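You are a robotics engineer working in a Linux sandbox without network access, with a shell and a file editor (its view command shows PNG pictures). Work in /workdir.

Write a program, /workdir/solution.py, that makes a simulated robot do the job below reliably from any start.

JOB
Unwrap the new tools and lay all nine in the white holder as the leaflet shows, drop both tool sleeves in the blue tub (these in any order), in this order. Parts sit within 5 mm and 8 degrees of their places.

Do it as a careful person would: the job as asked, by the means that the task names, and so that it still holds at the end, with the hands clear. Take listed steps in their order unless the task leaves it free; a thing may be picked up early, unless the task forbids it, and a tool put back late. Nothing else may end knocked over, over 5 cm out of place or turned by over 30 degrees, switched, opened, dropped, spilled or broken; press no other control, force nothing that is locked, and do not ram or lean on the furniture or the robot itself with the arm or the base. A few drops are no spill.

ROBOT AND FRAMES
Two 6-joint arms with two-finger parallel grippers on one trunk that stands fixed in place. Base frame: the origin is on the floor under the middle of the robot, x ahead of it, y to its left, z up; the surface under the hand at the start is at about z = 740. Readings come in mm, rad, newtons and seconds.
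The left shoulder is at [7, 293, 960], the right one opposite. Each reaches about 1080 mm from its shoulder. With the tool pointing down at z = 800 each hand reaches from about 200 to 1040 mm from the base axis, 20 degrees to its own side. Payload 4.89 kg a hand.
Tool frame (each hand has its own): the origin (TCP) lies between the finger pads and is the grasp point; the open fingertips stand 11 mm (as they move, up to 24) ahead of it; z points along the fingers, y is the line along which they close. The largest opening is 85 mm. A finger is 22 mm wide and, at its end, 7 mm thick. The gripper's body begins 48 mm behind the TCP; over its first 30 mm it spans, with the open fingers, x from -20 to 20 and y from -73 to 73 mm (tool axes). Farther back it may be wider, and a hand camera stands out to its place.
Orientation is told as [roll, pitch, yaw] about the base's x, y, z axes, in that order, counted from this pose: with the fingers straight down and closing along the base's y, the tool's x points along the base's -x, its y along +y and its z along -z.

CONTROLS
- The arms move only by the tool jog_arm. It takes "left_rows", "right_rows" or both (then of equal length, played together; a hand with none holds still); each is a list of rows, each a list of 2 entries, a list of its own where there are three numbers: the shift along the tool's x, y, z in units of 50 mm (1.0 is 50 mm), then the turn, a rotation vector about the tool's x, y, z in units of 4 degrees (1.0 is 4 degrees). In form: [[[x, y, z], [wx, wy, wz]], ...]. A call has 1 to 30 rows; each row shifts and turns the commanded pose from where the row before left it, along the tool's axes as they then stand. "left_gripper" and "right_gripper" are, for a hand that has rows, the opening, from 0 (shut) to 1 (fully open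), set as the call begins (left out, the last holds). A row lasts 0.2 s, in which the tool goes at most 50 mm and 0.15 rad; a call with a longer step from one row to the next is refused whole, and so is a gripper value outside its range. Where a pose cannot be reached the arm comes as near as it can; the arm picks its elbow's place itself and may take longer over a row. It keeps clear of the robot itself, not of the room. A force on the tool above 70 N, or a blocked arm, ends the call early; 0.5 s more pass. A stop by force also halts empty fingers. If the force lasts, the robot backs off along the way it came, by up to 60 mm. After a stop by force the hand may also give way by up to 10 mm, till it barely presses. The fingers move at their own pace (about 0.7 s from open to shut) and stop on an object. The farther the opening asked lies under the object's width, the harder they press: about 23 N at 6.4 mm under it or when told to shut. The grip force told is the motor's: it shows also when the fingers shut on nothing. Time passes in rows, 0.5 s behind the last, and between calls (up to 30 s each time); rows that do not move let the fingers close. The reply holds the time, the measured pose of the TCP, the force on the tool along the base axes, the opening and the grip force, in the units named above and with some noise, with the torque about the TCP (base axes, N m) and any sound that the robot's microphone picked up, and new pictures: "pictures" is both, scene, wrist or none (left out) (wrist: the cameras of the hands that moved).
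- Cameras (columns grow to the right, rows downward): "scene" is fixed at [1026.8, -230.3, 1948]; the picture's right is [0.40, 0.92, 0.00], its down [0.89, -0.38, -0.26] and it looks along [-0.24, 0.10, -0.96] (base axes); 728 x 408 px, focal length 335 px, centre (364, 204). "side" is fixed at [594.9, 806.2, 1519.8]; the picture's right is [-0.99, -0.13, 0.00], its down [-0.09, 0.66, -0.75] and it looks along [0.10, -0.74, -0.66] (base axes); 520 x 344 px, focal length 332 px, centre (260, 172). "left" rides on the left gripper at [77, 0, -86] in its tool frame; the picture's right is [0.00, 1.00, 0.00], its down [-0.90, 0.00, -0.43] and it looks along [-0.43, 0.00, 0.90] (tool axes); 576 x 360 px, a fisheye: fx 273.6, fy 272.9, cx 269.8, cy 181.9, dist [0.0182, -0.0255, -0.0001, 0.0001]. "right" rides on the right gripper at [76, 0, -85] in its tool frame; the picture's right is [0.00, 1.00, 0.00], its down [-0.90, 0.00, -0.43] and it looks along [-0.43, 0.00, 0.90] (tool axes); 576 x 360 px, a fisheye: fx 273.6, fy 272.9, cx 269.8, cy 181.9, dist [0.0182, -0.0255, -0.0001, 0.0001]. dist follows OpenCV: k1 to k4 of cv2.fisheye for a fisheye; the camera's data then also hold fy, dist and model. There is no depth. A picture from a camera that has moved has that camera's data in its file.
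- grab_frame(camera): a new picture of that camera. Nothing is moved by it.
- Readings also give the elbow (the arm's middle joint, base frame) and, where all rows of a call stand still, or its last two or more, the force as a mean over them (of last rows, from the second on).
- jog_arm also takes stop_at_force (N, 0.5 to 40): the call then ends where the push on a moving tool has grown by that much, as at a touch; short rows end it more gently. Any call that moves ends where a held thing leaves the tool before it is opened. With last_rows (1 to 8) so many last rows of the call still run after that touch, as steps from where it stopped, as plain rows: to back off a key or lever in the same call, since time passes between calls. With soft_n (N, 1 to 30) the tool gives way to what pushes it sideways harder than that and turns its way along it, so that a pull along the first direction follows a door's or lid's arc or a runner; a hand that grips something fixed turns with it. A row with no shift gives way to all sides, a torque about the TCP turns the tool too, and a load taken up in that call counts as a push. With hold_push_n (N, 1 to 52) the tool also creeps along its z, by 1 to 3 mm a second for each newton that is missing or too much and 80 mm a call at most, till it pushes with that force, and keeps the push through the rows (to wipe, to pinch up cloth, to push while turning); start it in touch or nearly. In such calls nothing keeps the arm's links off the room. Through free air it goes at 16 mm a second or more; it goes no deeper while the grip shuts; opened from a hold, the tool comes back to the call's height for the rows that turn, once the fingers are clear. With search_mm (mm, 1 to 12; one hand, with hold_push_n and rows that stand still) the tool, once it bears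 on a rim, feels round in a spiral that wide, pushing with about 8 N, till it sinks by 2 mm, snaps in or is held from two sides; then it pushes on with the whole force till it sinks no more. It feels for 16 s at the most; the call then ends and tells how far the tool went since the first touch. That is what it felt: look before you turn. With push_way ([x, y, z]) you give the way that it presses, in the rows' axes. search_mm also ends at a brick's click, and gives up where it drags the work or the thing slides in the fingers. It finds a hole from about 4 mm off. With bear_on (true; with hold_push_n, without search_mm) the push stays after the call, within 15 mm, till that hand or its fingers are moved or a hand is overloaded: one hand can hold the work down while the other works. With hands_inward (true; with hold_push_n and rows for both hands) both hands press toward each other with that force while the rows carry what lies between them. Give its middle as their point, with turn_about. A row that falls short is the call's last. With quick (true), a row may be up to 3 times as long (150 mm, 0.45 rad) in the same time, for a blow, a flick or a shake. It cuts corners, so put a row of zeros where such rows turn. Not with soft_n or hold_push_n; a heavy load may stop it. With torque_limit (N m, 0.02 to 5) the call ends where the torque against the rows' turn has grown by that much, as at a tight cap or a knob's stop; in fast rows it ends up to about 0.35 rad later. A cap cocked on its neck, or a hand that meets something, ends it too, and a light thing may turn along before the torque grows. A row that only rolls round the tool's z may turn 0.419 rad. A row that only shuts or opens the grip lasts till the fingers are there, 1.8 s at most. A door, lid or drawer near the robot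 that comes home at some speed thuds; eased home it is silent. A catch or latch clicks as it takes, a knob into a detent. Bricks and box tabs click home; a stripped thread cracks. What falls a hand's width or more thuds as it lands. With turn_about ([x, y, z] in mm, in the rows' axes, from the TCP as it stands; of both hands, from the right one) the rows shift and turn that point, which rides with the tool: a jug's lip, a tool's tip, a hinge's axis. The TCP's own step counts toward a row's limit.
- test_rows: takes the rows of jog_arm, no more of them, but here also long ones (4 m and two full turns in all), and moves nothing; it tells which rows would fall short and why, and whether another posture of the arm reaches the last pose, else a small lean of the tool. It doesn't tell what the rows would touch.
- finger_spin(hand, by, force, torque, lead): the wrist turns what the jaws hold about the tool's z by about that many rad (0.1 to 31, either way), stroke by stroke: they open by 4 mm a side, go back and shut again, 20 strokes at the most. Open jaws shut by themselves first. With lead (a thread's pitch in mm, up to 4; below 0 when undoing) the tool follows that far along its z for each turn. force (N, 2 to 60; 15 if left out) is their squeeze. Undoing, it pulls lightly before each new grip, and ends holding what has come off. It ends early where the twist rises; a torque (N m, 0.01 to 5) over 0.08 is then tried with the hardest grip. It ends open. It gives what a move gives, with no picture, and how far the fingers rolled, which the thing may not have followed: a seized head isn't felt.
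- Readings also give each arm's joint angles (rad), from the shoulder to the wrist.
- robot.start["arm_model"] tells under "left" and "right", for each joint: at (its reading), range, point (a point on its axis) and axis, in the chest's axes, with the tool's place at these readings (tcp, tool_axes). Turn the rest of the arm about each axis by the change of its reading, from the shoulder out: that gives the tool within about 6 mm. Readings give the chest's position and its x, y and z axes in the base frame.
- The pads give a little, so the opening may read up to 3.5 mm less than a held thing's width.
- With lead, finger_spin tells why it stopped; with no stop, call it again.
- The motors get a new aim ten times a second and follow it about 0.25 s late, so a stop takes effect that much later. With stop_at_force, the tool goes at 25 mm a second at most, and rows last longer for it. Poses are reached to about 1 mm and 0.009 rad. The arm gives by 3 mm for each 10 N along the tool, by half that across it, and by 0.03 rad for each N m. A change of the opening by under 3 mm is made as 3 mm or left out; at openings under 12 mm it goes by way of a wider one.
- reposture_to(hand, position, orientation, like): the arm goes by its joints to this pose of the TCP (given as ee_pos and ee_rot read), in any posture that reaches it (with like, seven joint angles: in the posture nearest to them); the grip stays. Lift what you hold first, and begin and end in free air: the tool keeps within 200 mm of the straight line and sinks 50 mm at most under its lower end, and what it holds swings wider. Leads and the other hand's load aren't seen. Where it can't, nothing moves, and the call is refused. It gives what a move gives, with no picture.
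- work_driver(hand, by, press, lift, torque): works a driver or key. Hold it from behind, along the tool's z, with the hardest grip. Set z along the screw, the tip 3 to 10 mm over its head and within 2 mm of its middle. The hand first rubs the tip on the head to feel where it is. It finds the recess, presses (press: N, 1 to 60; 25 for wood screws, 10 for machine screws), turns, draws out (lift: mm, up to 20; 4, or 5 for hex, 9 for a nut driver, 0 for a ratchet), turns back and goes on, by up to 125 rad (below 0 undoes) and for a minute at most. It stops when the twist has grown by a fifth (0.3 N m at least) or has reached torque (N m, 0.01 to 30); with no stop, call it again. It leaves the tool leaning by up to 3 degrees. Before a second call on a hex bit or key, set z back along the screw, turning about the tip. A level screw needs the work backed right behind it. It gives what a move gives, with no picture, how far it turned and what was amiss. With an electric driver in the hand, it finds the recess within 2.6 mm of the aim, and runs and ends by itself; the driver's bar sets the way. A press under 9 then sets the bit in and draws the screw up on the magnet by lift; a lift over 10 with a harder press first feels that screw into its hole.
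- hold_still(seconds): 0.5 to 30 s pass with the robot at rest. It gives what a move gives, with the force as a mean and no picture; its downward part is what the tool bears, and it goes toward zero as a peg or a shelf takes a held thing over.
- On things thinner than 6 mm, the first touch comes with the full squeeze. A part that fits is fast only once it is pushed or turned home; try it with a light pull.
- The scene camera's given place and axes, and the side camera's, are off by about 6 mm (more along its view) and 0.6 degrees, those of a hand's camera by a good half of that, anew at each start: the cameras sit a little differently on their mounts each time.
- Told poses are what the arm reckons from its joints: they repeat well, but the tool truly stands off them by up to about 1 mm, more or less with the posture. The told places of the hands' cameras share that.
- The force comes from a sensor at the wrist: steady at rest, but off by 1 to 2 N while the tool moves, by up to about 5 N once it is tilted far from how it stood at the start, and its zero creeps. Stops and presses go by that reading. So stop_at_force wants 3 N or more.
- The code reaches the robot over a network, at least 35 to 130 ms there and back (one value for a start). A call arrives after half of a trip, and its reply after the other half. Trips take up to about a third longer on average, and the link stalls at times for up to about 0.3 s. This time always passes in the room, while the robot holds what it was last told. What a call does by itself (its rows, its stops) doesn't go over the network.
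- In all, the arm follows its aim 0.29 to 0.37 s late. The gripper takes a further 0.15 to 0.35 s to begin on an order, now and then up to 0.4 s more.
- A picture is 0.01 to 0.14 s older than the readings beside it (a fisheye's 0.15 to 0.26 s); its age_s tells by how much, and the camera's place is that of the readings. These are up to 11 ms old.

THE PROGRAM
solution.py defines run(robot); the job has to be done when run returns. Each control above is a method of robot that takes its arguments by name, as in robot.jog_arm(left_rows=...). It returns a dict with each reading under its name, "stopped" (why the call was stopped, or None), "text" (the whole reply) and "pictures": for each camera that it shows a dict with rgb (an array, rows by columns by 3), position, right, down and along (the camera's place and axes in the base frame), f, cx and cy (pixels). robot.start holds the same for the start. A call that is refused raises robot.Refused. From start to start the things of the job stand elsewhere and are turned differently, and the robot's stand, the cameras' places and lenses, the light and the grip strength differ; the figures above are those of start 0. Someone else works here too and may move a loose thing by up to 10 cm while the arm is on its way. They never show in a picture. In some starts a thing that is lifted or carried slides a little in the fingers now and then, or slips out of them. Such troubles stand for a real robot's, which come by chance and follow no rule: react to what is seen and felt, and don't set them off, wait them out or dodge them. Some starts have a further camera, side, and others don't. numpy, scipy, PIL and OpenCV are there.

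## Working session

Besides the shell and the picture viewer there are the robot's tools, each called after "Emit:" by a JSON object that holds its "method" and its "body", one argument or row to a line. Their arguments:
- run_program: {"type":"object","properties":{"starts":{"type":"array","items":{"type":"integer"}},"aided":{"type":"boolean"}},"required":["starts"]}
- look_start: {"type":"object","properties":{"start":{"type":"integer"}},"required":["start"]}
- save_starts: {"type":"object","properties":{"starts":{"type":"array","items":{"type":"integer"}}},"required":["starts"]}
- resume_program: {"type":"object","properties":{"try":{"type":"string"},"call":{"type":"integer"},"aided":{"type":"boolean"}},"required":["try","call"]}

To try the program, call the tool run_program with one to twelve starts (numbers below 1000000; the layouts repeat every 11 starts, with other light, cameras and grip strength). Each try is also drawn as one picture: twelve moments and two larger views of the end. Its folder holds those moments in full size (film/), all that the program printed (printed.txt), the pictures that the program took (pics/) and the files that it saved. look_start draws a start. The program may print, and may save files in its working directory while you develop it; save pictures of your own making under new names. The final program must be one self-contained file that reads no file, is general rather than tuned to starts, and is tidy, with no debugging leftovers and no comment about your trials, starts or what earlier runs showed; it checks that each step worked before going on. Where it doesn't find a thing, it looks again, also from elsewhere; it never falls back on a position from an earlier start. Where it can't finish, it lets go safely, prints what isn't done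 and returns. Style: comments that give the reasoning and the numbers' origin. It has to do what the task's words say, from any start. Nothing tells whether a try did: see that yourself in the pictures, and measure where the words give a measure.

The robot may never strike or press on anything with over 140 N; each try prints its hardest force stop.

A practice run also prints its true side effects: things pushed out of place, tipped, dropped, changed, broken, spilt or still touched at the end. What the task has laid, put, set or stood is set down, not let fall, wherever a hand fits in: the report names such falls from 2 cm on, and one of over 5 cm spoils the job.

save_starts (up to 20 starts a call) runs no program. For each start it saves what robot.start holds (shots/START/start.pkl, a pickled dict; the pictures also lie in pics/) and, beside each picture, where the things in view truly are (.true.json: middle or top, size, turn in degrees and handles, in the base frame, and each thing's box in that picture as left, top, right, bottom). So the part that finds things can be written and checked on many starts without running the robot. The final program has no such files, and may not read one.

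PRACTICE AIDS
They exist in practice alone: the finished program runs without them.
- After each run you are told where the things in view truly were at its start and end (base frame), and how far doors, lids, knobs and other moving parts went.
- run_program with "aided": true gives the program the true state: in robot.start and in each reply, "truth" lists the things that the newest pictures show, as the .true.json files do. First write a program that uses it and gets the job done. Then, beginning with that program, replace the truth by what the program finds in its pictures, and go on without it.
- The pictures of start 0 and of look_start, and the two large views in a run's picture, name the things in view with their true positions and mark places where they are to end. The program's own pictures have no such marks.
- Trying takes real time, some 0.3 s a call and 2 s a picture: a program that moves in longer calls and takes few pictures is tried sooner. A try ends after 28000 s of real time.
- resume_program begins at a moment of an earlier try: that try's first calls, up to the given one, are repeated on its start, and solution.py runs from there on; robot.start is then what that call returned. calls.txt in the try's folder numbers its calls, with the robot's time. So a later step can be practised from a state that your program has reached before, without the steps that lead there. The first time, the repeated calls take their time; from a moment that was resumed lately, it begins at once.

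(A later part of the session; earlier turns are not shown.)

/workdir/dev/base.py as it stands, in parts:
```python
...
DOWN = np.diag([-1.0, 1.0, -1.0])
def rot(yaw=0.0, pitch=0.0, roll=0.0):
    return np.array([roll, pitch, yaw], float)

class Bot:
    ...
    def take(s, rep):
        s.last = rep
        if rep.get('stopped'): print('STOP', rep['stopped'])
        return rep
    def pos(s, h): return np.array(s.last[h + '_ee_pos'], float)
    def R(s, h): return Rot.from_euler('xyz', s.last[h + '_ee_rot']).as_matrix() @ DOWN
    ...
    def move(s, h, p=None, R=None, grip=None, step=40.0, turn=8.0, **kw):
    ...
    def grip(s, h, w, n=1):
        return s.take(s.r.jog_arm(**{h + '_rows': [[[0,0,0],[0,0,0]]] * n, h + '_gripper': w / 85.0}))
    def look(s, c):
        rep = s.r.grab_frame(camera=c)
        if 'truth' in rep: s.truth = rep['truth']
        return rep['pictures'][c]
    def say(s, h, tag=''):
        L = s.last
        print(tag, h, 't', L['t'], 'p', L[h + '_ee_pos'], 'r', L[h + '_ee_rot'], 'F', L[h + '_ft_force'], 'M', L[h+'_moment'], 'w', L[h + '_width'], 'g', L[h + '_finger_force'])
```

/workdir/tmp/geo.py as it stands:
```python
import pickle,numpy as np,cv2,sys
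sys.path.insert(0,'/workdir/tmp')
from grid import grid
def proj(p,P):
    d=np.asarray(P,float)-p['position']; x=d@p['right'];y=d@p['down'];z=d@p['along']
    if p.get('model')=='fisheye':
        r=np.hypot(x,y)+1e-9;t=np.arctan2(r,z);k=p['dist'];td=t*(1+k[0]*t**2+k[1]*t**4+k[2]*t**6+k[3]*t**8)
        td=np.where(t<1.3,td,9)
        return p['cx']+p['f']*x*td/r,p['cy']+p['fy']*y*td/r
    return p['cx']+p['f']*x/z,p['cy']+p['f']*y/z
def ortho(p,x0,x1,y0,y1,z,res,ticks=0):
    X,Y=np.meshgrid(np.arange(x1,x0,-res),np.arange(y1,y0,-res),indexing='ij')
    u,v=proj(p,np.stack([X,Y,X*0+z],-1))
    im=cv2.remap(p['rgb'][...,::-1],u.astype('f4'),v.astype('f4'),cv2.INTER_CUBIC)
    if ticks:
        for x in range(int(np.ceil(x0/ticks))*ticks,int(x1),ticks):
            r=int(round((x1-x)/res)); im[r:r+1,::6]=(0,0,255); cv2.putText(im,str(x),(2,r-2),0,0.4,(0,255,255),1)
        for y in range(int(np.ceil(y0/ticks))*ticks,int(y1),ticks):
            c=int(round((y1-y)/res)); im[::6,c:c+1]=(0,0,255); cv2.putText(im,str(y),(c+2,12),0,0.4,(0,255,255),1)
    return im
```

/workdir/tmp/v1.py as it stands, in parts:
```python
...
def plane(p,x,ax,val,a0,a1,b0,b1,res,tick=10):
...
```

View /workdir/tmp/a.png

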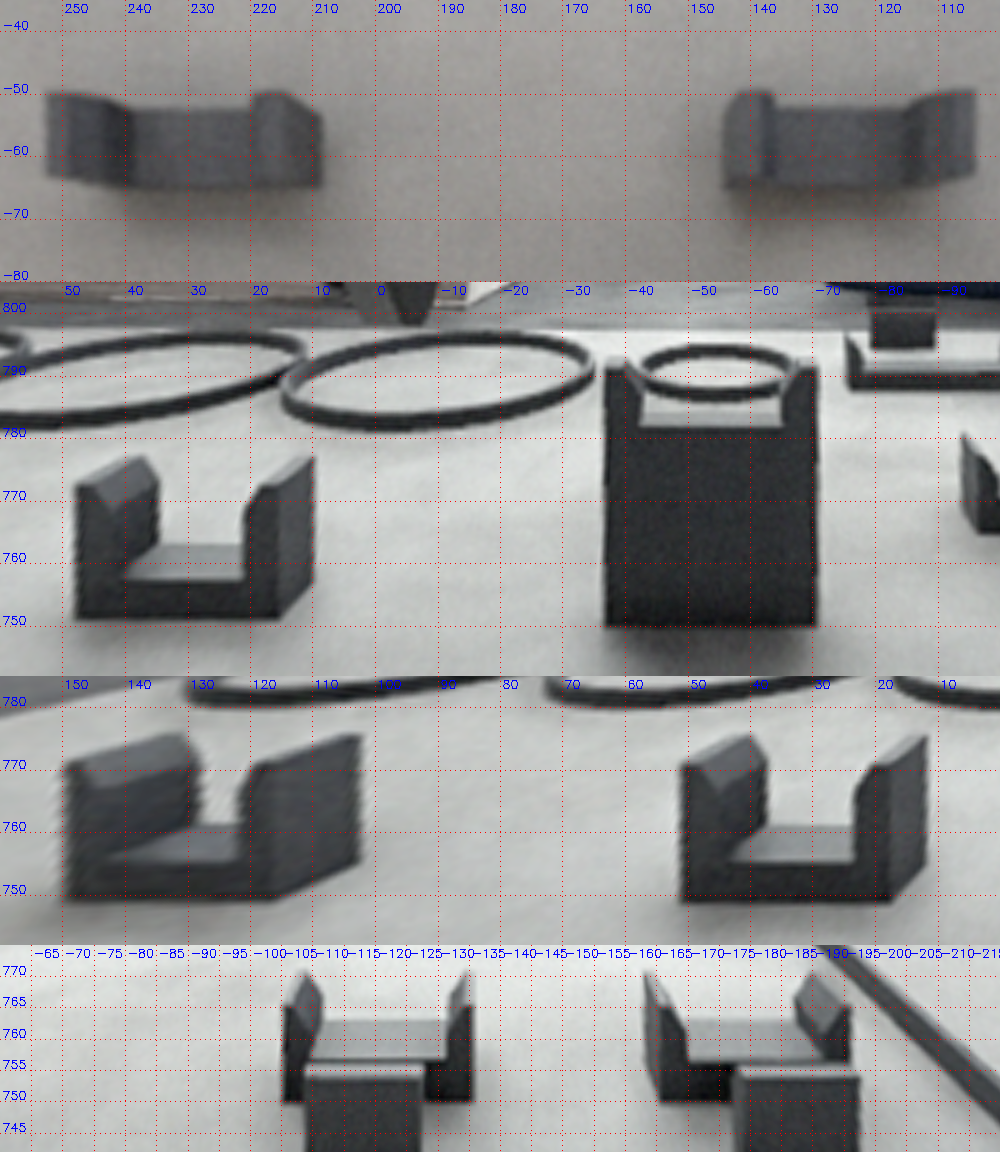

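View /workdir/tmp/b.png

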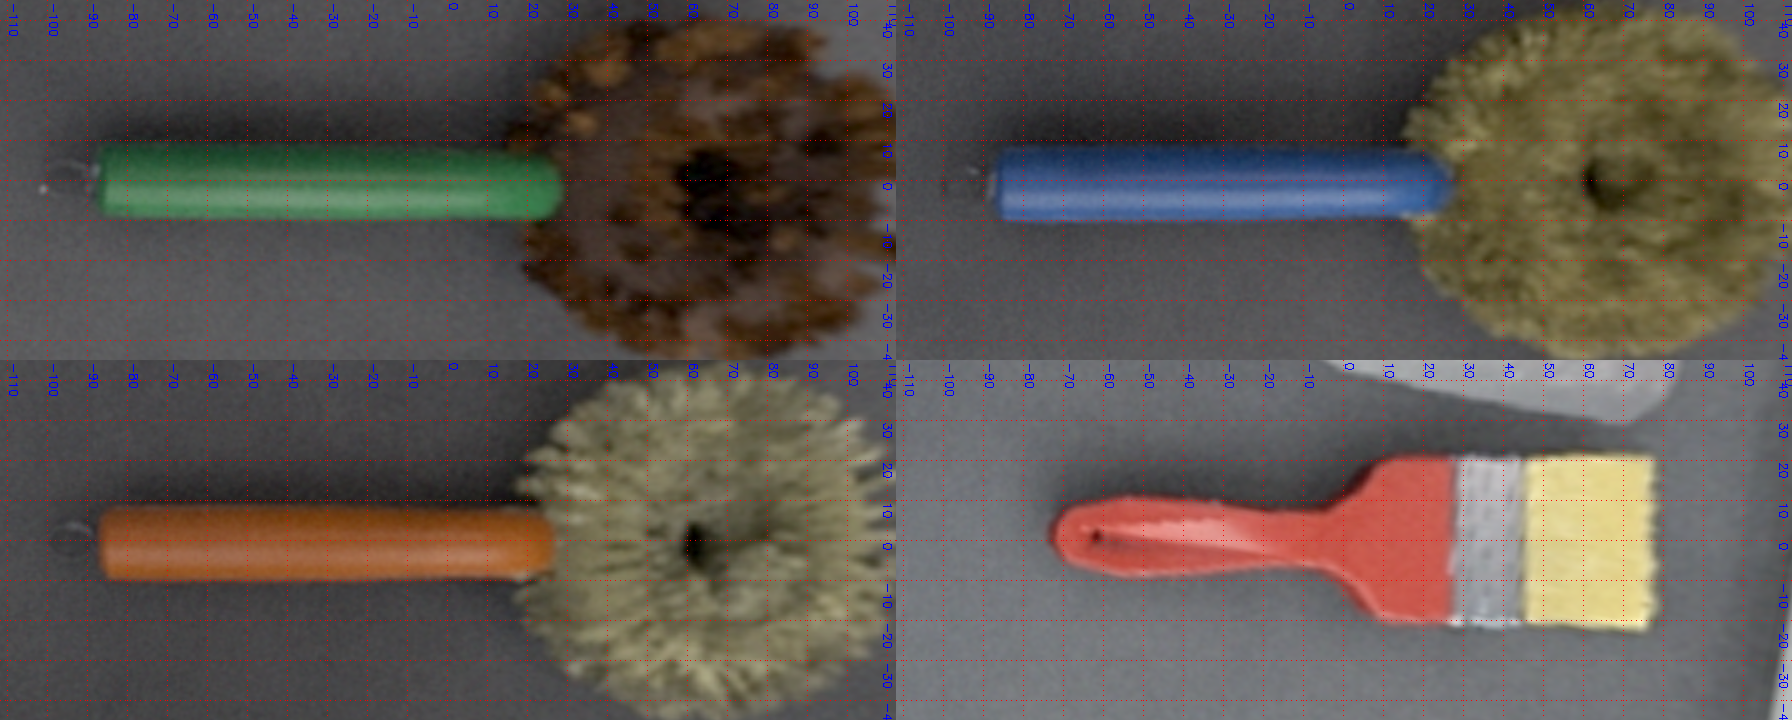

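```bash
cd /workdir
cat > dev/aid.py <<'E'
def tip(w): return 11 - 43.04 + math.sqrt(57.15 ** 2 - (w / 2 - 4.9) ** 2)
def M(e): return Rot.from_euler('xyz', e, degrees=True).as_matrix()
class Aid(Bot):
    def setup(s):
        s.truth = s.r.start['truth']; s.all = list(s.truth)
        sl = np.array(min(t['centre'] for t in s.truth if t['name'] == 'tool sleeve')[:2])
        s.o = np.r_[np.round((sl - [613, -505]) / 50) * 50, 0]
        s.H = s.o + [705, -63, 750]; s.data = []; s.t0 = time.time()
    def snap(s, h, tag):
        pic = s.look(h)
        s.data.append(dict(hand=h, pic=pic, pos=s.pos(h), R=s.R(h), w=s.last[h + '_width'], truth=s.truth, o=s.o, tag=tag))
    def get(s, n, near=None):
        c = [t for t in s.truth if n in t['name']] or [t for t in s.all if n in t['name']]
        if near is not None: c.sort(key=lambda t: np.linalg.norm(np.array(t['centre'][:2]) - near[:2]))
        return c[0] if c else None
    def clock(s, tag): print(f'[{tag}] sim {s.last["t"]:.0f} real {time.time() - s.t0:.0f}')
    def rel(s, n, near):
        t = s.get(n, near); print('     ', n, (np.array(t['centre']) - s.H).tolist(), t.get('yaw'), t.get('tilt'))
    def put(s, h, n, c, yaw, pitch, gx, gz, w, op, tgt, tpitch, tyaw=0, lift=60):
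        c = np.array(c, float); Rp = M([0, pitch, yaw])
        p = c + Rp @ [gx, 0, 0] + [0, 0, gz + tip(w)]
        s.move(h, [*s.pos(h)[:2], max(s.pos(h)[2], 880)])
        s.move(h, p + [0, 0, 110], rot(yaw), grip=op); s.snap(h, 'over ' + n)
        s.move(h, p + [0, 0, 40], rot(yaw)); s.snap(h, 'near ' + n)
        s.move(h, p, rot(yaw), step=15); s.grip(h, 0); s.say(h, 'grip ' + n); s.snap(h, 'gripped ' + n)
        g = Rp.T @ (p - c)
        s.move(h, p + [0, 0, lift], step=20); s.snap(h, 'lifted ' + n); s.rel(n, p)
        q = s.H + tgt + M([0, tpitch, tyaw]) @ g
        s.move(h, [*q[:2], p[2] + lift], rot(tyaw, tpitch - pitch), step=30); s.say(h, 'carried')
        s.move(h, q + [0, 0, 25], rot(tyaw, tpitch - pitch), step=15); s.snap(h, 'above ' + n); s.rel(n, q)
        s.move(h, q + [0, 0, -4], rot(tyaw, tpitch - pitch), step=4, stop_at_force=4); print('   dz', (s.pos(h) - q).round(1), s.last[h + '_ft_force'])
        s.grip(h, w + 10); s.snap(h, 'released ' + n); s.rel(n, q)
        s.move(h, q + [0, 0, 60], rot(tyaw), step=20); s.move(h, q + [40, 0, 90], rot(tyaw), grip=85); s.snap(h, 'placed ' + n); s.rel(n, q)
        s.clock(n)
E
cat > dev/e4.py <<'E'
def run(robot):
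    b = Aid(robot); b.setup()
    b.move('right', (600, -550, 1000), rot())
    for n, y in [('orange', 224.2), ('blue-h', 128.2), ('green', 32.3)]:
        t = b.get(n); b.put('left', n, t['centre'], t['yaw'], -4, 0, -11, 17, 45, [2.7, y, 15.5], -0.8)
    b.move('left', (600, 450, 1000), rot())
    for n, y in [('red b', -120), ('cream', -181)]:
        t = b.get(n)
        if t is None or (n == 'cream' and abs(t['centre'][0] - b.o[0] - 713) < 10): continue
        b.put('right', n, t['centre'], t['yaw'], 0, -18, -4.5, 13, 36, [27.2, y, 12], 0)
    k = 0
    for t in [t for t in b.all if 'teal' in t['name']]:
        if math.hypot(t['centre'][0] - 60, t['centre'][1] + 420) > 900: continue
        b.put('right', 'teal', t['centre'], (t['yaw'] + 90) % 180 - 90, 0, 0, -3 - 2 * k, 47, 62, [-89 + 89 * k, -245.5, 12], 0, lift=80); k += 1
    for p, yaw in [((20, -180, 200), 0), ((0, -180, 160), 90), ((20, -50, 250), 0)]:
        b.move('right', b.H + p, rot(yaw)); b.snap('right', 'end')
    b.snap('right', 'end'); b.look('scene')
    pickle.dump(b.data, open('data.pkl', 'wb'))
E
cat dev/base.py dev/aid.py dev/e4.py > solution.py
```

```text
(no output)
```

Emit:
{"method": "run_program", "body": {
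  "starts": [3,8,1],
  "aided": true
}}

```text
start 3: the program ran to its end; ended at 145 s after 124 calls; force stops 0; side effects: none; picture: runs/007_start3/film.png
truly, at the start (base frame, mm): blue-handled pot brush middle [673.0, 591.0, 754.0], turned 88.0 degrees; green-handled pot brush middle [786.0, 546.0, 754.0], turned 84.0 degrees; orange-handled pot brush middle [917.0, 496.0, 754.0], turned 85.0 degrees; cream basting brush middle [902.0, -433.0, 746.0], turned 8.0 degrees; red basting brush middle [827.0, -249.0, 746.0], turned 87.0 degrees; teal vegetable brush middle [930.0, -197.0, 752.0], turned -174.0 degrees; teal vegetable brush middle [1024.0, -260.0, 752.0], turned 102.0 degrees; teal vegetable brush middle [1056.0, -389.0, 752.0], turned -134.0 degrees; tool sleeve middle [663.0, -305.0, 746.0]; blue tub middle [1039.0, -9.0, 777.0], turned -100.0 degrees; tool sleeve middle [763.0, -275.0, 745.0]
truly, at the end (base frame, mm): blue-handled pot brush middle [759.0, 264.0, 766.0], turned 0.0 degrees; green-handled pot brush middle [758.0, 168.0, 766.0], turned 0.0 degrees; orange-handled pot brush middle [758.0, 360.0, 766.0], turned 0.0 degrees; gravy ladle middle [663.0, -293.0, 746.0], turned 90.0 degrees; cream basting brush middle [783.0, -44.0, 763.0], turned 0.0 degrees; red basting brush middle [783.0, 16.0, 763.0], turned 1.0 degrees; teal vegetable brush middle [667.0, -109.0, 762.0], turned 179.0 degrees; teal vegetable brush middle [1024.0, -260.0, 752.0], turned 102.0 degrees; teal vegetable brush middle [1056.0, -389.0, 752.0], turned -134.0 degrees; tool sleeve middle [663.0, -305.0, 746.0]; blue tub middle [1039.0, -9.0, 777.0], turned -100.0 degrees; tool sleeve middle [763.0, -275.0, 745.0]
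002, 0.0, 1.469] F [-0.3, -0.5, 0.5] M [0.07, -0.08, 0.01] w 18.0 g 42.0
      green [31.0, 409.0, 65.0] 84.0 3
carried left t 60.1 p [758.2, 169.0, 827.5] r [0.002, 0.054, 0.0] F [0.2, -1.0, -0.4] M [0.14, 0.04, 0.0] w 18.0 g 42.8
      green [3.0, 33.0, 41.0] 0.0 1
STOP stopped in row 8 (left hand): the force on the tool changed by as much as was asked; the commanded pose now lies on the row's line, as far along as the tool got
   dz [0.1 0.  0. ] [-0.5, 0.0, 0.3]
      green [3.0, 31.0, 16.0] 0.0 0
      green [3.0, 31.0, 16.0] 0.0 0
[green] sim 69 real 63
grip red b right t 79.7 p [826.1, -267.2, 766.6] r [0.0, 0.005, 1.511] F [-0.3, 0.6, 0.8] M [-0.08, -0.03, 0.0] w 19.5 g 42.7
      red b [72.0, -386.0, 56.0] 87.0 0
carried right t 84.3 p [762.5, 17.2, 827.9] r [0.003, -0.003, 0.005] F [-0.5, -0.5, -0.6] M [0.1, -0.07, -0.02] w 19.5 g 42.8
      red b [28.0, -120.0, 37.0] 1.0 1
STOP stopped in row 8 (right hand): the force on the tool changed by as much as was asked; the commanded pose now lies on the row's line, as far along as the tool got
   dz [ 0.4 -0.4  1.2] [-0.3, 0.0, 0.6]
      red b [28.0, -121.0, 13.0] 1.0 0
      red b [28.0, -121.0, 13.0] 1.0 0
[red b] sim 93 real 84
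grip cream right t 101.4 p [884.4, -435.8, 766.2] r [-0.007, 0.0, 0.139] F [-0.3, -0.3, 0.4] M [0.04, -0.04, 0.01] w 19.5 g 42.2
      cream [147.0, -570.0, 56.0] 8.0 0
carried right t 106.8 p [763.2, -44.5, 827.6] r [0.007, -0.002, 0.003] F [-0.6, 0.2, -0.2] M [-0.02, -0.09, 0.0] w 19.5 g 42.7
      cream [28.0, -181.0, 37.0] 1.0 0
STOP stopped in row 8 (right hand): the force on the tool changed by as much as was asked; the commanded pose now lies on the row's line, as far along as the tool got
   dz [ 0.5 -0.1  0.6] [-0.6, 0.0, 0.5]
      cream [28.0, -181.0, 13.0] 0.0 0
      cream [28.0, -181.0, 13.0] 0.0 0
[cream] sim 116 real 104
grip teal right t 123.5 p [930.1, -196.9, 771.4] r [-0.007, -0.003, 0.112] F [-0.5, -0.4, 0.0] M [0.07, -0.07, 0.02] w 46.5 g 42.8
      teal [175.0, -335.0, 81.0] -174.0 0
carried right t 128.1 p [666.8, -107.2, 851.7] r [0.002, 0.004, 0.0] F [-0.2, -0.5, -0.5] M [0.1, -0.06, 0.0] w 46.5 g 42.8
      teal [-89.0, -245.0, 36.0] 179.0 0
STOP stopped in row 8 (right hand): the force on the tool changed by as much as was asked; the commanded pose now lies on the row's line, as far along as the tool got
   dz [0.6 0.1 0.4] [-0.5, -0.6, -0.4]
      teal [-88.0, -246.0, 12.0] 179.0 0
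      teal [-88.0, -246.0, 12.0] 179.0 0
[teal] sim 136 real 122

start 8: the program ran to its end; ended at 178 s after 162 calls; force stops 0; side effects: none; picture: runs/007_start8/film.png
truly, at the start (base frame, mm): blue-handled pot brush middle [557.0, 397.0, 754.0], turned 101.0 degrees; green-handled pot brush middle [687.0, 375.0, 754.0], turned 83.0 degrees; orange-handled pot brush middle [799.0, 414.0, 754.0], turned 92.0 degrees; gravy ladle middle [563.0, -443.0, 746.0], turned 90.0 degrees; cream basting brush middle [946.0, -402.0, 746.0], turned -84.0 degrees; red basting brush middle [694.0, -563.0, 746.0], turned 16.0 degrees; teal vegetable brush middle [746.0, -372.0, 752.0], turned 176.0 degrees; teal vegetable brush middle [824.0, -467.0, 752.0], turned 26.0 degrees; teal vegetable brush middle [940.0, -554.0, 752.0], turned 54.0 degrees; tool sleeve middle [563.0, -455.0, 746.0]; blue tub middle [890.0, -165.0, 777.0], turned -93.0 degrees; tool sleeve middle [663.0, -425.0, 745.0]; tea towel middle [841.0, -718.0, 760.0], its own corners [[954.0, -793.0, 769.0], [954.0, -644.0, 745.0], [740.0, -644.0, 745.0], [732.0, -789.0, 764.0]], 25% lying open
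truly, at the end (base frame, mm): blue-handled pot brush middle [658.0, 116.0, 766.0], turned 0.0 degrees; green-handled pot brush middle [658.0, 20.0, 766.0], turned 0.0 degrees; orange-handled pot brush middle [657.0, 211.0, 766.0], turned 0.0 degrees; gravy ladle middle [563.0, -443.0, 746.0], turned 90.0 degrees; cream basting brush middle [685.0, -193.0, 763.0], turned 0.0 degrees; red basting brush middle [682.0, -133.0, 763.0], turned 0.0 degrees; teal vegetable brush middle [565.0, -258.0, 762.0], turned -180.0 degrees; teal vegetable brush middle [655.0, -258.0, 762.0], turned 1.0 degrees; teal vegetable brush middle [744.0, -258.0, 762.0], turned 0.0 degrees; tool sleeve middle [563.0, -455.0, 746.0]; blue tub middle [890.0, -98.0, 777.0], turned -103.0 degrees; tool sleeve middle [663.0, -425.0, 745.0]
4, -1.466] F [0.6, 0.3, 0.4] M [-0.02, 0.04, 0.0] w 20.0 g 30.5
      cream [291.0, -388.0, 55.0] -85.0 0
carried right t 102.1 p [663.9, -194.8, 825.8] r [-0.009, 0.004, 0.005] F [0.8, -0.3, -0.1] M [0.06, 0.13, -0.01] w 19.2 g 31.2
      cream [30.0, -181.0, 36.0] -3.0 0
STOP stopped in row 8 (right hand): the force on the tool changed by as much as was asked; the commanded pose now lies on the row's line, as far along as the tool got
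   dz [-0.3 -0.   1.1] [0.7, -0.1, 1.4]
      cream [30.0, -180.0, 13.0] 0.0 0
      cream [30.0, -180.0, 13.0] 0.0 0
[cream] sim 110 real 100
grip teal right t 116.9 p [746.4, -372.4, 771.6] r [0.005, -0.005, -0.075] F [-0.1, -0.4, 3.1] M [0.01, 0.03, -0.01] w 46.0 g 31.2
      teal [90.0, -358.0, 81.0] 176.0 0
carried right t 120.8 p [566.1, -259.2, 850.8] r [-0.004, 0.002, 0.001] F [0.2, -0.3, -0.2] M [0.06, 0.02, 0.0] w 46.0 g 31.0
      teal [-90.0, -245.0, 36.0] -180.0 1
STOP stopped in row 8 (right hand): the force on the tool changed by as much as was asked; the commanded pose now lies on the row's line, as far along as the tool got
   dz [ 0.4 -0.2  1.1] [0.9, 0.1, 0.5]
      teal [-90.0, -245.0, 12.0] -180.0 0
      teal [-90.0, -245.0, 12.0] -180.0 0
[teal] sim 129 real 117
grip teal right t 136.7 p [823.7, -466.4, 768.8] r [0.005, 0.0, 0.45] F [0.2, -0.1, 0.5] M [0.03, 0.04, 0.0] w 46.8 g 31.2
      teal [169.0, -454.0, 82.0] 27.0 0
carried right t 141.1 p [654.6, -258.9, 848.6] r [0.0, 0.0, 0.003] F [0.9, -0.1, -0.1] M [0.02, 0.12, -0.02] w 46.8 g 31.1
      teal [0.0, -245.0, 37.0] 0.0 0
STOP stopped in row 8 (right hand): the force on the tool changed by as much as was asked; the commanded pose now lies on the row's line, as far along as the tool got
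   dz [ 0.1 -0.1 -0.1] [0.5, -0.3, 0.8]
      teal [0.0, -245.0, 12.0] 1.0 0
      teal [0.0, -245.0, 12.0] 1.0 0
[teal] sim 149 real 136
grip teal right t 157.8 p [939.5, -553.7, 767.5] r [-0.005, 0.0, 0.946] F [0.6, -0.3, -0.3] M [0.03, 0.1, -0.01] w 46.8 g 30.6
      teal [285.0, -541.0, 81.0] 54.0 0
carried right t 162.5 p [745.4, -258.2, 847.4] r [-0.002, 0.003, -0.005] F [0.7, -0.6, -0.1] M [0.09, 0.1, 0.0] w 46.8 g 30.8
      teal [89.0, -245.0, 37.0] -1.0 1
STOP stopped in row 8 (right hand): the force on the tool changed by as much as was asked; the commanded pose now lies on the row's line, as far along as the tool got
   dz [0.5 0.  0.9] [0.7, 0.1, 1.0]
      teal [89.0, -245.0, 12.0] 0.0 0
      teal [89.0, -245.0, 12.0] 0.0 0
[teal] sim 170 real 157

start 1: the program ran to its end; ended at 163 s after 143 calls; force stops 0; side effects: none; picture: runs/007_start1/film.png
truly, at the start (base frame, mm): blue-handled pot brush middle [567.0, 490.0, 754.0], turned 89.0 degrees; green-handled pot brush middle [683.0, 519.0, 754.0], turned 82.0 degrees; orange-handled pot brush middle [810.0, 521.0, 754.0], turned 87.0 degrees; gravy ladle middle [563.0, -342.0, 746.0], turned 90.0 degrees; red basting brush middle [738.0, -344.0, 746.0], turned 84.0 degrees; teal vegetable brush middle [841.0, -271.0, 752.0], turned 25.0 degrees; teal vegetable brush middle [920.0, -478.0, 752.0], turned 164.0 degrees; teal vegetable brush middle [749.0, -470.0, 752.0], turned -178.0 degrees; tool sleeve middle [563.0, -355.0, 746.0]; blue tub middle [1020.0, -62.0, 777.0], turned -12.0 degrees; tool sleeve middle [663.0, -324.0, 745.0]
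truly, at the end (base frame, mm): blue-handled pot brush middle [658.0, 215.0, 766.0], turned 0.0 degrees; green-handled pot brush middle [658.0, 120.0, 766.0], turned 0.0 degrees; orange-handled pot brush middle [658.0, 311.0, 766.0], turned 0.0 degrees; gravy ladle middle [563.0, -342.0, 746.0], turned 90.0 degrees; cream basting brush middle [665.0, -322.0, 746.0], turned 93.0 degrees; red basting brush middle [683.0, -33.0, 763.0], turned 0.0 degrees; teal vegetable brush middle [567.0, -159.0, 762.0], turned 0.0 degrees; teal vegetable brush middle [655.0, -159.0, 762.0], turned 179.0 degrees; teal vegetable brush middle [744.0, -158.0, 762.0], turned 180.0 degrees; tool sleeve middle [563.0, -355.0, 746.0]; blue tub middle [1020.0, -62.0, 777.0], turned -12.0 degrees; tool sleeve middle [663.0, -324.0, 745.0]
 [0.002, 0.003, 1.468] F [0.0, 0.5, 0.2] M [-0.09, 0.0, 0.0] w 20.0 g 21.8
      red b [83.0, -431.0, 57.0] 84.0 0
carried right t 82.8 p [664.2, -32.8, 826.9] r [0.005, -0.002, -0.002] F [0.1, -0.2, -0.8] M [0.02, 0.02, -0.02] w 20.0 g 22.0
      red b [27.0, -120.0, 38.0] 0.0 1
STOP stopped in row 8 (right hand): the force on the tool changed by as much as was asked; the commanded pose now lies on the row's line, as far along as the tool got
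   dz [0.2 0.2 0.3] [0.2, 0.4, 0.4]
      red b [28.0, -120.0, 13.0] 0.0 0
      red b [28.0, -120.0, 13.0] 0.0 0
[red b] sim 91 real 84
grip teal right t 99.3 p [840.6, -271.5, 770.9] r [-0.005, 0.003, 0.433] F [0.3, 0.0, 0.0] M [-0.03, 0.04, 0.0] w 46.4 g 21.9
      teal [187.0, -358.0, 82.0] 25.0 0
carried right t 104.0 p [566.1, -158.5, 851.7] r [0.003, 0.004, 0.0] F [0.0, 0.0, -0.3] M [0.0, 0.0, 0.01] w 46.4 g 22.0
      teal [-89.0, -245.0, 37.0] 0.0 1
STOP stopped in row 8 (right hand): the force on the tool changed by as much as was asked; the commanded pose now lies on the row's line, as far along as the tool got
   dz [ 0.2 -0.5 -0.1] [0.0, 0.6, 0.1]
      teal [-88.0, -246.0, 12.0] 0.0 0
      teal [-88.0, -246.0, 12.0] 0.0 0
[teal] sim 112 real 104
grip teal right t 121.2 p [920.1, -478.2, 769.4] r [0.0, 0.0, -0.274] F [0.1, -0.1, 0.1] M [-0.02, 0.01, 0.02] w 46.4 g 21.9
      teal [265.0, -565.0, 81.0] 164.0 0
carried right t 126.4 p [654.7, -158.4, 848.3] r [-0.004, 0.0, -0.004] F [-0.1, 0.1, -0.7] M [-0.01, 0.0, -0.01] w 46.4 g 21.5
      teal [0.0, -245.0, 37.0] 180.0 0
STOP stopped in row 8 (right hand): the force on the tool changed by as much as was asked; the commanded pose now lies on the row's line, as far along as the tool got
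   dz [ 0.2 -0.4  0.4] [0.0, 0.1, 0.5]
      teal [0.0, -246.0, 12.0] 179.0 0
      teal [0.0, -246.0, 12.0] 179.0 0
[teal] sim 134 real 124
grip teal right t 142.1 p [749.0, -469.8, 767.0] r [0.003, -0.003, 0.036] F [0.0, 0.1, -0.4] M [-0.04, 0.0, 0.0] w 47.2 g 22.1
      teal [94.0, -557.0, 81.0] -178.0 0
carried right t 146.8 p [745.1, -158.3, 848.0] r [0.004, 0.004, 0.0] F [-0.1, 0.0, -0.9] M [0.0, -0.03, 0.01] w 47.2 g 21.8
      teal [89.0, -246.0, 37.0] 180.0 1
STOP stopped in row 8 (right hand): the force on the tool changed by as much as was asked; the commanded pose now lies on the row's line, as far along as the tool got
   dz [0.2 0.3 0.6] [-0.6, -0.2, 1.0]
      teal [89.0, -245.0, 12.0] 180.0 0
      teal [89.0, -245.0, 12.0] 180.0 0
[teal] sim 155 real 146
```

```bash
cd /workdir
cat >> dev/aid.py <<'E'
def stretch(h, p, R):
    sg = 1 if h == 'right' else -1
    W = np.array(p) - 242 * R[:, 2] - [60, -420 * sg, 960]
    phi = math.atan2(W[1], W[0]) - sg * math.asin(127 / math.hypot(W[0], W[1]))
    n = np.array([-math.sin(phi), math.cos(phi), 0]); a = np.cross(R[:, 2], n); a /= np.linalg.norm(a)
    return np.linalg.norm(W - 100 * a - sg * 127 * n), phi
def lean(h, p, yaw, limit=805):
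    for th in range(0, 66, 2):
        phi = stretch(h, p, DOWN)[1]
        for _ in range(2):
            A = Rot.from_rotvec(math.radians(th) * np.array([math.sin(phi), -math.cos(phi), 0])).as_matrix() @ M([0, 0, yaw])
            d, phi = stretch(h, p, A @ DOWN)
        if d < limit: break
    e = Rot.from_matrix(A).as_euler('xyz', degrees=True); e[2] = yaw + (e[2] - yaw + 180) % 360 - 180
    return e, th, d
import builtins
LOG = open('log.txt', 'w')
def print(*a): builtins.print(*a, file=LOG, flush=True)
E
cat > dev/e5.py <<'E'
def run(robot):
    b = Aid(robot); b.setup(); h = 'right'
    def show(*names):
        for t in b.truth:
            if any(n in t['name'] for n in names): print('      ', t['name'], (np.array(t['centre']) - b.o).tolist(), t.get('yaw'), t.get('tilt'), (np.array(t['corners']) - b.o).astype(int).tolist() if 'corners' in t else '', t.get('top_z', ''))
    b.move('left', (600, 400, 1050), rot())
    b.move(h, b.o + [720, -500, 950], rot()); b.snap(h, 'sleeves')
    S = sorted([t for t in b.truth if t['name'] == 'tool sleeve'], key=lambda t: t['centre'][0])
    cream = b.get('cream'); bare = cream is not None and abs(cream['centre'][0] - b.o[0] - 713) > 15
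    park = []
    for k, t in enumerate(S):
        if k == 1 and bare: park.append(np.array(t['centre'])); continue
        c = np.array(t['corners']); end = c[np.argsort(c[:, 1])[:2]].mean(0); L = [238, 178][k]
        p = np.array([end[0], end[1] + [10, 6][k], 765.5])
        b.move(h, p + [0, 0, 70], rot(90), grip=40); b.snap(h, 'tip')
        b.move(h, p, rot(90), step=20); b.clock('down'); b.grip(h, 0); b.say(h, 'pinch'); b.snap(h, 'pinch'); b.clock('pinch'); show('ladle', 'cream', 'sleeve')
        b.move(h, p + [0, 0.1 * L, 0.55 * L], rot(90), step=20); b.snap(h, 'up'); b.look('scene'); show('ladle', 'cream'); b.clock('up')
        b.move(h, p + [0, -0.5 * L, 0.45 * L], rot(90), step=20); b.look('scene'); show('ladle', 'cream')
        q = p + [0, -L - 25, 25]
        b.move(h, q, rot(90), step=25); b.look('scene'); show('ladle', 'cream'); b.clock('back')
        b.move(h, q - [0, 0, 40], rot(90), step=5, stop_at_force=4); b.say(h, 'side table')
        b.grip(h, 30); b.move(h, q + [0, 0, 120], rot(90)); b.snap(h, 'parked'); show('ladle', 'cream', 'sleeve'); b.clock('parked')
        park.append(q + [0, L / 2, 0])
    b.move(h, b.o + [680, -480, 950], rot(0), grip=85); b.snap(h, 'unwrapped'); b.clock('away')
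    for i in range(3): b.take(robot.hold_still(seconds=2)); b.clock('still')
    b.look('scene'); show('ladle', 'cream', 'sleeve', 'red')
    lad = b.get('ladle'); c = np.array(lad['centre'])
    for d, e in [([0, 60, 130], rot(90)), ([0, 110, 80], rot(90)), ([0, 0, 110], rot(0)), ([-70, 20, 60], rot(0, -40))]:
        b.move(h, c + d, e); b.snap(h, 'ladle')
    b.clock('views')
    b.put(h, 'ladle', c, lad['yaw'], -13, 0, -5, 10, 36, [69.2 - 76.5, -53.6, 20], 0, lift=80)
    b.move(h, b.o + [720, -480, 900], rot(0)); b.snap(h, 'cream'); t = b.get('cream')
    if t and abs(t['yaw']) < 120: b.put(h, 'cream', t['centre'], t['yaw'], 0, -18, -4.5, 20, 36, [27.2, -181, 13], 0)
    b.move(h, b.H + [20, -53, 150], rot(0)); b.snap(h, 'ladle in')
    b.move(h, b.H + [20, -53, 150], rot(90)); b.snap(h, 'ladle in')
    b.look('scene'); tub = b.get('blue tub')
    for k in (0, 1):
        b.move(h, [*park[k][:2], 900], rot(90), grip=70); b.snap(h, 'lying'); t = b.get('tool sleeve', park[k]); show('sleeve')
        p = np.array([*t['centre'][:2], 765.5])
        b.move(h, p + [0, 0, 15], rot(90)); b.move(h, p, rot(90), step=4, stop_at_force=5); b.grip(h, 0); b.say(h, 'pinch mid')
        b.move(h, p + [0, 0, 190], rot(90), step=25); b.snap(h, 'hanging'); b.look('scene'); show('sleeve')
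        yaw = tub['yaw'] % 180; yaw = float(np.clip(yaw + 180 if yaw < 15 else yaw, 0, 178))
        c = np.array(tub['centre']); u = (c - [60, -420, 0]) * [1, 1, 0]; u /= np.linalg.norm(u)
        q = c * [1, 1, 0] - 20 * u
        e, th, d = lean(h, q + [0, 0, 830], yaw, 810); print('lean', th, d, e)
        b.move(h, b.o + [800, -400, 955], rot(yaw))
        b.move(h, q + [0, 0, 950], e); b.say(h, 'over tub'); b.snap(h, 'over tub'); b.look('scene')
        b.move(h, q + [0, 0, 830], e, step=20); b.say(h, 'in tub'); b.snap(h, 'in tub'); b.look('scene'); show('sleeve')
        b.grip(h, 40); b.move(h, q + [0, 0, 950] - 50 * u, e); b.snap(h, 'dropped'); b.look('scene'); show('sleeve', 'blue tub'); b.clock('dropped')
        b.move(h, b.o + [800, -400, 955], rot(90))
    pickle.dump(b.data, open('data.pkl', 'wb'))
E
cat dev/base.py dev/aid.py dev/e5.py > solution.py; cd tmp; python3 -c "
import sys; sys.path.insert(0,'..')
from solution import *
import builtins
builtins.print(stretch('right',[942.7,-454.1,982.2],DOWN), lean('right',[1090,-255,830],178,810), lean('right',[1020,-17,830],80,810))"
```

```text
(np.float64(818.0210647043118), -0.1828817150071429) (array([ -3.20349894,  37.88507596, 176.90028658]), 38, np.float64(807.5817103643769)) (array([-35.13054138, -15.52298977,  84.94104319]), 38, np.float64(805.5921092571485))
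```

```bash
cd /workdir; sed -i 's/else yaw, 0, 178))/else yaw, 0, 164))/' dev/e5.py; cat dev/base.py dev/aid.py dev/e5.py > solution.py; rm -f tmp/log.txt
```

```text
(no output)
```

Emit:
{"method": "run_program", "body": {
  "starts": [0,1,3,6,7,9],
  "aided": true
}}

```text
start 0: the program ran to its end; ended at 169 s after 134 calls; force stops 0; side effects: none; picture: runs/008_start0/film.png
truly, at the start (base frame, mm): blue-handled pot brush middle [620.0, 331.0, 754.0], turned 87.0 degrees; green-handled pot brush middle [740.0, 350.0, 754.0], turned 90.0 degrees; orange-handled pot brush middle [881.0, 369.0, 754.0], turned 84.0 degrees; gravy ladle middle [613.0, -492.0, 746.0], turned 90.0 degrees; cream basting brush middle [709.0, -440.0, 746.0], turned 89.0 degrees; red basting brush middle [785.0, -510.0, 746.0], turned 84.0 degrees; teal vegetable brush middle [941.0, -345.0, 752.0], turned 175.0 degrees; teal vegetable brush middle [895.0, -474.0, 752.0], turned -117.0 degrees; teal vegetable brush middle [1063.0, -536.0, 752.0], turned 40.0 degrees; tool sleeve middle [613.0, -505.0, 746.0]; blue tub middle [1054.0, -187.0, 777.0], turned -163.0 degrees; tool sleeve middle [713.0, -474.0, 746.0]
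truly, at the end (base frame, mm): blue-handled pot brush middle [620.0, 331.0, 754.0], turned 87.0 degrees; green-handled pot brush middle [740.0, 350.0, 754.0], turned 90.0 degrees; orange-handled pot brush middle [881.0, 369.0, 754.0], turned 84.0 degrees; gravy ladle middle [698.0, -117.0, 771.0], turned 0.0 degrees; cream basting brush middle [733.0, -244.0, 763.0], turned 0.0 degrees; red basting brush middle [785.0, -510.0, 746.0], turned 84.0 degrees; teal vegetable brush middle [941.0, -345.0, 752.0], turned 175.0 degrees; teal vegetable brush middle [895.0, -474.0, 752.0], turned -117.0 degrees; teal vegetable brush middle [1063.0, -536.0, 752.0], turned 40.0 degrees; tool sleeve middle [1055.0, -191.0, 757.0]; blue tub middle [1054.0, -187.0, 777.0], turned -163.0 degrees; tool sleeve middle [1024.0, -168.0, 763.0]; tea towel middle [892.0, -768.0, 760.0], its own corners [[1004.0, -843.0, 769.0], [1004.0, -694.0, 745.0], [791.0, -694.0, 745.0], [782.0, -839.0, 764.0]], 25% lying open; white towel tub middle [893.0, -770.0, 765.0], turned -90.0 degrees

start 1: the program ran to its end; ended at 166 s after 134 calls; force stops 0; side effects: none; picture: runs/008_start1/film.png
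truly, at the start (base frame, mm): blue-handled pot brush middle [567.0, 490.0, 754.0], turned 89.0 degrees; green-handled pot brush middle [683.0, 519.0, 754.0], turned 82.0 degrees; orange-handled pot brush middle [810.0, 521.0, 754.0], turned 87.0 degrees; gravy ladle middle [563.0, -342.0, 746.0], turned 90.0 degrees; red basting brush middle [738.0, -344.0, 746.0], turned 84.0 degrees; teal vegetable brush middle [841.0, -271.0, 752.0], turned 25.0 degrees; teal vegetable brush middle [920.0, -478.0, 752.0], turned 164.0 degrees; teal vegetable brush middle [749.0, -470.0, 752.0], turned -178.0 degrees; tool sleeve middle [563.0, -355.0, 746.0]; blue tub middle [1020.0, -62.0, 777.0], turned -12.0 degrees; tool sleeve middle [663.0, -324.0, 745.0]
truly, at the end (base frame, mm): blue-handled pot brush middle [567.0, 490.0, 754.0], turned 89.0 degrees; green-handled pot brush middle [683.0, 519.0, 754.0], turned 82.0 degrees; orange-handled pot brush middle [810.0, 521.0, 754.0], turned 87.0 degrees; gravy ladle middle [648.0, 33.0, 770.0], turned 0.0 degrees; cream basting brush middle [684.0, -94.0, 763.0], turned 0.0 degrees; red basting brush middle [738.0, -344.0, 746.0], turned 84.0 degrees; teal vegetable brush middle [841.0, -271.0, 752.0], turned 25.0 degrees; teal vegetable brush middle [920.0, -478.0, 752.0], turned 164.0 degrees; teal vegetable brush middle [749.0, -470.0, 752.0], turned -178.0 degrees; tool sleeve middle [1001.0, -77.0, 759.0]; blue tub middle [1020.0, -62.0, 777.0], turned -12.0 degrees; tool sleeve middle [1032.0, -52.0, 759.0]; tea towel middle [842.0, -618.0, 760.0], its own corners [[954.0, -693.0, 769.0], [954.0, -544.0, 745.0], [741.0, -544.0, 745.0], [732.0, -689.0, 764.0]], 25% lying open; white towel tub middle [843.0, -620.0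, 765.0], turned -90.0 degrees

start 3: the program ran to its end; ended at 153 s after 118 calls; force stops 0; side effects: none; picture: runs/008_start3/film.png
truly, at the start (base frame, mm): blue-handled pot brush middle [673.0, 591.0, 754.0], turned 88.0 degrees; green-handled pot brush middle [786.0, 546.0, 754.0], turned 84.0 degrees; orange-handled pot brush middle [917.0, 496.0, 754.0], turned 85.0 degrees; cream basting brush middle [902.0, -433.0, 746.0], turned 8.0 degrees; red basting brush middle [827.0, -249.0, 746.0], turned 87.0 degrees; teal vegetable brush middle [930.0, -197.0, 752.0], turned -174.0 degrees; teal vegetable brush middle [1024.0, -260.0, 752.0], turned 102.0 degrees; teal vegetable brush middle [1056.0, -389.0, 752.0], turned -134.0 degrees; tool sleeve middle [663.0, -305.0, 746.0]; blue tub middle [1039.0, -9.0, 777.0], turned -100.0 degrees; tool sleeve middle [763.0, -275.0, 745.0]
truly, at the end (base frame, mm): blue-handled pot brush middle [673.0, 591.0, 754.0], turned 88.0 degrees; green-handled pot brush middle [786.0, 546.0, 754.0], turned 84.0 degrees; orange-handled pot brush middle [917.0, 496.0, 754.0], turned 85.0 degrees; gravy ladle middle [748.0, 84.0, 770.0], turned 0.0 degrees; cream basting brush middle [782.0, -44.0, 763.0], turned -1.0 degrees; red basting brush middle [827.0, -249.0, 746.0], turned 87.0 degrees; teal vegetable brush middle [930.0, -197.0, 752.0], turned -174.0 degrees; teal vegetable brush middle [1024.0, -260.0, 752.0], turned 102.0 degrees; teal vegetable brush middle [1056.0, -389.0, 752.0], turned -134.0 degrees; tool sleeve middle [1026.0, -15.0, 755.0]; blue tub middle [1039.0, -9.0, 777.0], turned -100.0 degrees; tool sleeve middle [1035.0, -12.0, 782.0]; tea towel middle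 [941.0, -568.0, 760.0], its own corners [[1054.0, -643.0, 769.0], [1054.0, -494.0, 745.0], [840.0, -494.0, 745.0], [832.0, -639.0, 764.0]], 25% lying open; white towel tub middle [943.0, -570.0, 765.0], turned -90.0 degrees

start 6: the program ran to its end; ended at 169 s after 134 calls; force stops 0; side effects: none; picture: runs/008_start6/film.png
truly, at the start (base frame, mm): blue-handled pot brush middle [653.0, 348.0, 754.0], turned 91.0 degrees; green-handled pot brush middle [788.0, 346.0, 754.0], turned 96.0 degrees; orange-handled pot brush middle [913.0, 312.0, 754.0], turned 97.0 degrees; gravy ladle middle [663.0, -492.0, 746.0], turned 90.0 degrees; red basting brush middle [867.0, -469.0, 746.0], turned 73.0 degrees; teal vegetable brush middle [1041.0, -552.0, 752.0], turned 174.0 degrees; teal vegetable brush middle [1004.0, -437.0, 752.0], turned 172.0 degrees; teal vegetable brush middle [957.0, -554.0, 752.0], turned 96.0 degrees; tool sleeve middle [663.0, -505.0, 746.0]; blue tub middle [1112.0, -251.0, 777.0], turned -154.0 degrees; tool sleeve middle [763.0, -482.0, 745.0]
truly, at the end (base frame, mm): blue-handled pot brush middle [653.0, 348.0, 754.0], turned 91.0 degrees; green-handled pot brush middle [788.0, 346.0, 754.0], turned 96.0 degrees; orange-handled pot brush middle [913.0, 312.0, 754.0], turned 97.0 degrees; gravy ladle middle [747.0, -116.0, 771.0], turned 0.0 degrees; cream basting brush middle [782.0, -243.0, 763.0], turned 1.0 degrees; red basting brush middle [867.0, -469.0, 746.0], turned 73.0 degrees; teal vegetable brush middle [1041.0, -552.0, 752.0], turned 174.0 degrees; teal vegetable brush middle [1004.0, -437.0, 752.0], turned 172.0 degrees; teal vegetable brush middle [957.0, -554.0, 752.0], turned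 96.0 degrees; tool sleeve middle [1093.0, -254.0, 756.0]; blue tub middle [1112.0, -251.0, 777.0], turned -154.0 degrees; tool sleeve middle [1101.0, -257.0, 764.0]; tea towel middle [942.0, -768.0, 760.0], its own corners [[1054.0, -843.0, 769.0], [1054.0, -694.0, 745.0], [841.0, -694.0, 745.0], [832.0, -839.0, 764.0]], 25% lying open; white towel tub middle [943.0, -770.0, 765.0], turned -90.0 degrees

start 7: the program ran to its end; ended at 162 s after 134 calls; force stops 0; side effects: none; picture: runs/008_start7/film.png
truly, at the start (base frame, mm): blue-handled pot brush middle [662.0, 581.0, 754.0], turned 82.0 degrees; green-handled pot brush middle [784.0, 591.0, 754.0], turned 96.0 degrees; orange-handled pot brush middle [901.0, 530.0, 754.0], turned 94.0 degrees; gravy ladle middle [663.0, -293.0, 746.0], turned 90.0 degrees; cream basting brush middle [765.0, -245.0, 746.0], turned 94.0 degrees; red basting brush middle [894.0, -198.0, 746.0], turned 176.0 degrees; teal vegetable brush middle [1046.0, -199.0, 752.0], turned -36.0 degrees; teal vegetable brush middle [1021.0, -314.0, 752.0], turned 174.0 degrees; teal vegetable brush middle [890.0, -321.0, 752.0], turned -16.0 degrees; tool sleeve middle [663.0, -305.0, 746.0]; blue tub middle [982.0, -2.0, 777.0], turned -91.0 degrees; tool sleeve middle [762.0, -275.0, 746.0]
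truly, at the end (base frame, mm): blue-handled pot brush middle [662.0, 581.0, 754.0], turned 82.0 degrees; green-handled pot brush middle [784.0, 591.0, 754.0], turned 96.0 degrees; orange-handled pot brush middle [901.0, 530.0, 754.0], turned 94.0 degrees; gravy ladle middle [748.0, 83.0, 770.0], turned 0.0 degrees; cream basting brush middle [782.0, -44.0, 763.0], turned -1.0 degrees; red basting brush middle [894.0, -198.0, 746.0], turned 176.0 degrees; teal vegetable brush middle [1046.0, -199.0, 752.0], turned -36.0 degrees; teal vegetable brush middle [1021.0, -314.0, 752.0], turned 174.0 degrees; teal vegetable brush middle [890.0, -321.0, 752.0], turned -16.0 degrees; tool sleeve middle [963.0, -19.0, 761.0]; blue tub middle [982.0, -2.0, 777.0], turned -91.0 degrees; tool sleeve middle [972.0, -15.0, 796.0]; tea towel middle [941.0, -568.0, 760.0], its own corners [[1054.0, -643.0, 769.0], [1054.0, -494.0, 745.0], [840.0, -494.0, 745.0], [832.0, -639.0, 764.0]], 25% lying open; white towel tub middle [943.0, -570.0, 765.0], turned -90.0 degrees

start 9: the program ran to its end; ended at 145 s after 115 calls; force stops 0; side effects: none; picture: runs/008_start9/film.png
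truly, at the start (base frame, mm): blue-handled pot brush middle [555.0, 376.0, 754.0], turned 86.0 degrees; green-handled pot brush middle [690.0, 386.0, 754.0], turned 89.0 degrees; orange-handled pot brush middle [811.0, 381.0, 754.0], turned 90.0 degrees; gravy ladle middle [563.0, -442.0, 746.0], turned 90.0 degrees; cream basting brush middle [667.0, -422.0, 746.0], turned 84.0 degrees; red basting brush middle [702.0, -564.0, 746.0], turned -11.0 degrees; teal vegetable brush middle [764.0, -403.0, 752.0], turned 160.0 degrees; teal vegetable brush middle [888.0, -445.0, 752.0], turned -134.0 degrees; teal vegetable brush middle [878.0, -544.0, 752.0], turned 171.0 degrees; tool sleeve middle [563.0, -455.0, 746.0]; blue tub middle [1012.0, -184.0, 777.0], turned 51.0 degrees; tool sleeve middle [665.0, -427.0, 746.0]
truly, at the end (base frame, mm): blue-handled pot brush middle [555.0, 376.0, 754.0], turned 86.0 degrees; green-handled pot brush middle [690.0, 386.0, 754.0], turned 89.0 degrees; orange-handled pot brush middle [811.0, 381.0, 754.0], turned 90.0 degrees; gravy ladle middle [647.0, -66.0, 771.0], turned 0.0 degrees; cream basting brush middle [1004.0, -179.0, 756.0], turned 65.0 degrees; red basting brush middle [702.0, -564.0, 746.0], turned -11.0 degrees; teal vegetable brush middle [764.0, -403.0, 752.0], turned 160.0 degrees; teal vegetable brush middle [888.0, -445.0, 752.0], turned -134.0 degrees; teal vegetable brush middle [878.0, -544.0, 752.0], turned 171.0 degrees; tool sleeve middle [978.0, -191.0, 757.0]; blue tub middle [1012.0, -184.0, 777.0], turned 51.0 degrees; tool sleeve middle [1001.0, -189.0, 756.0]; tea towel middle [842.0, -718.0, 760.0], its own corners [[954.0, -793.0, 769.0], [954.0, -644.0, 745.0], [741.0, -644.0,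 745.0], [732.0, -789.0, 764.0]], 25% lying open; white towel tub middle [843.0, -720.0, 765.0], turned -90.0 degrees
```

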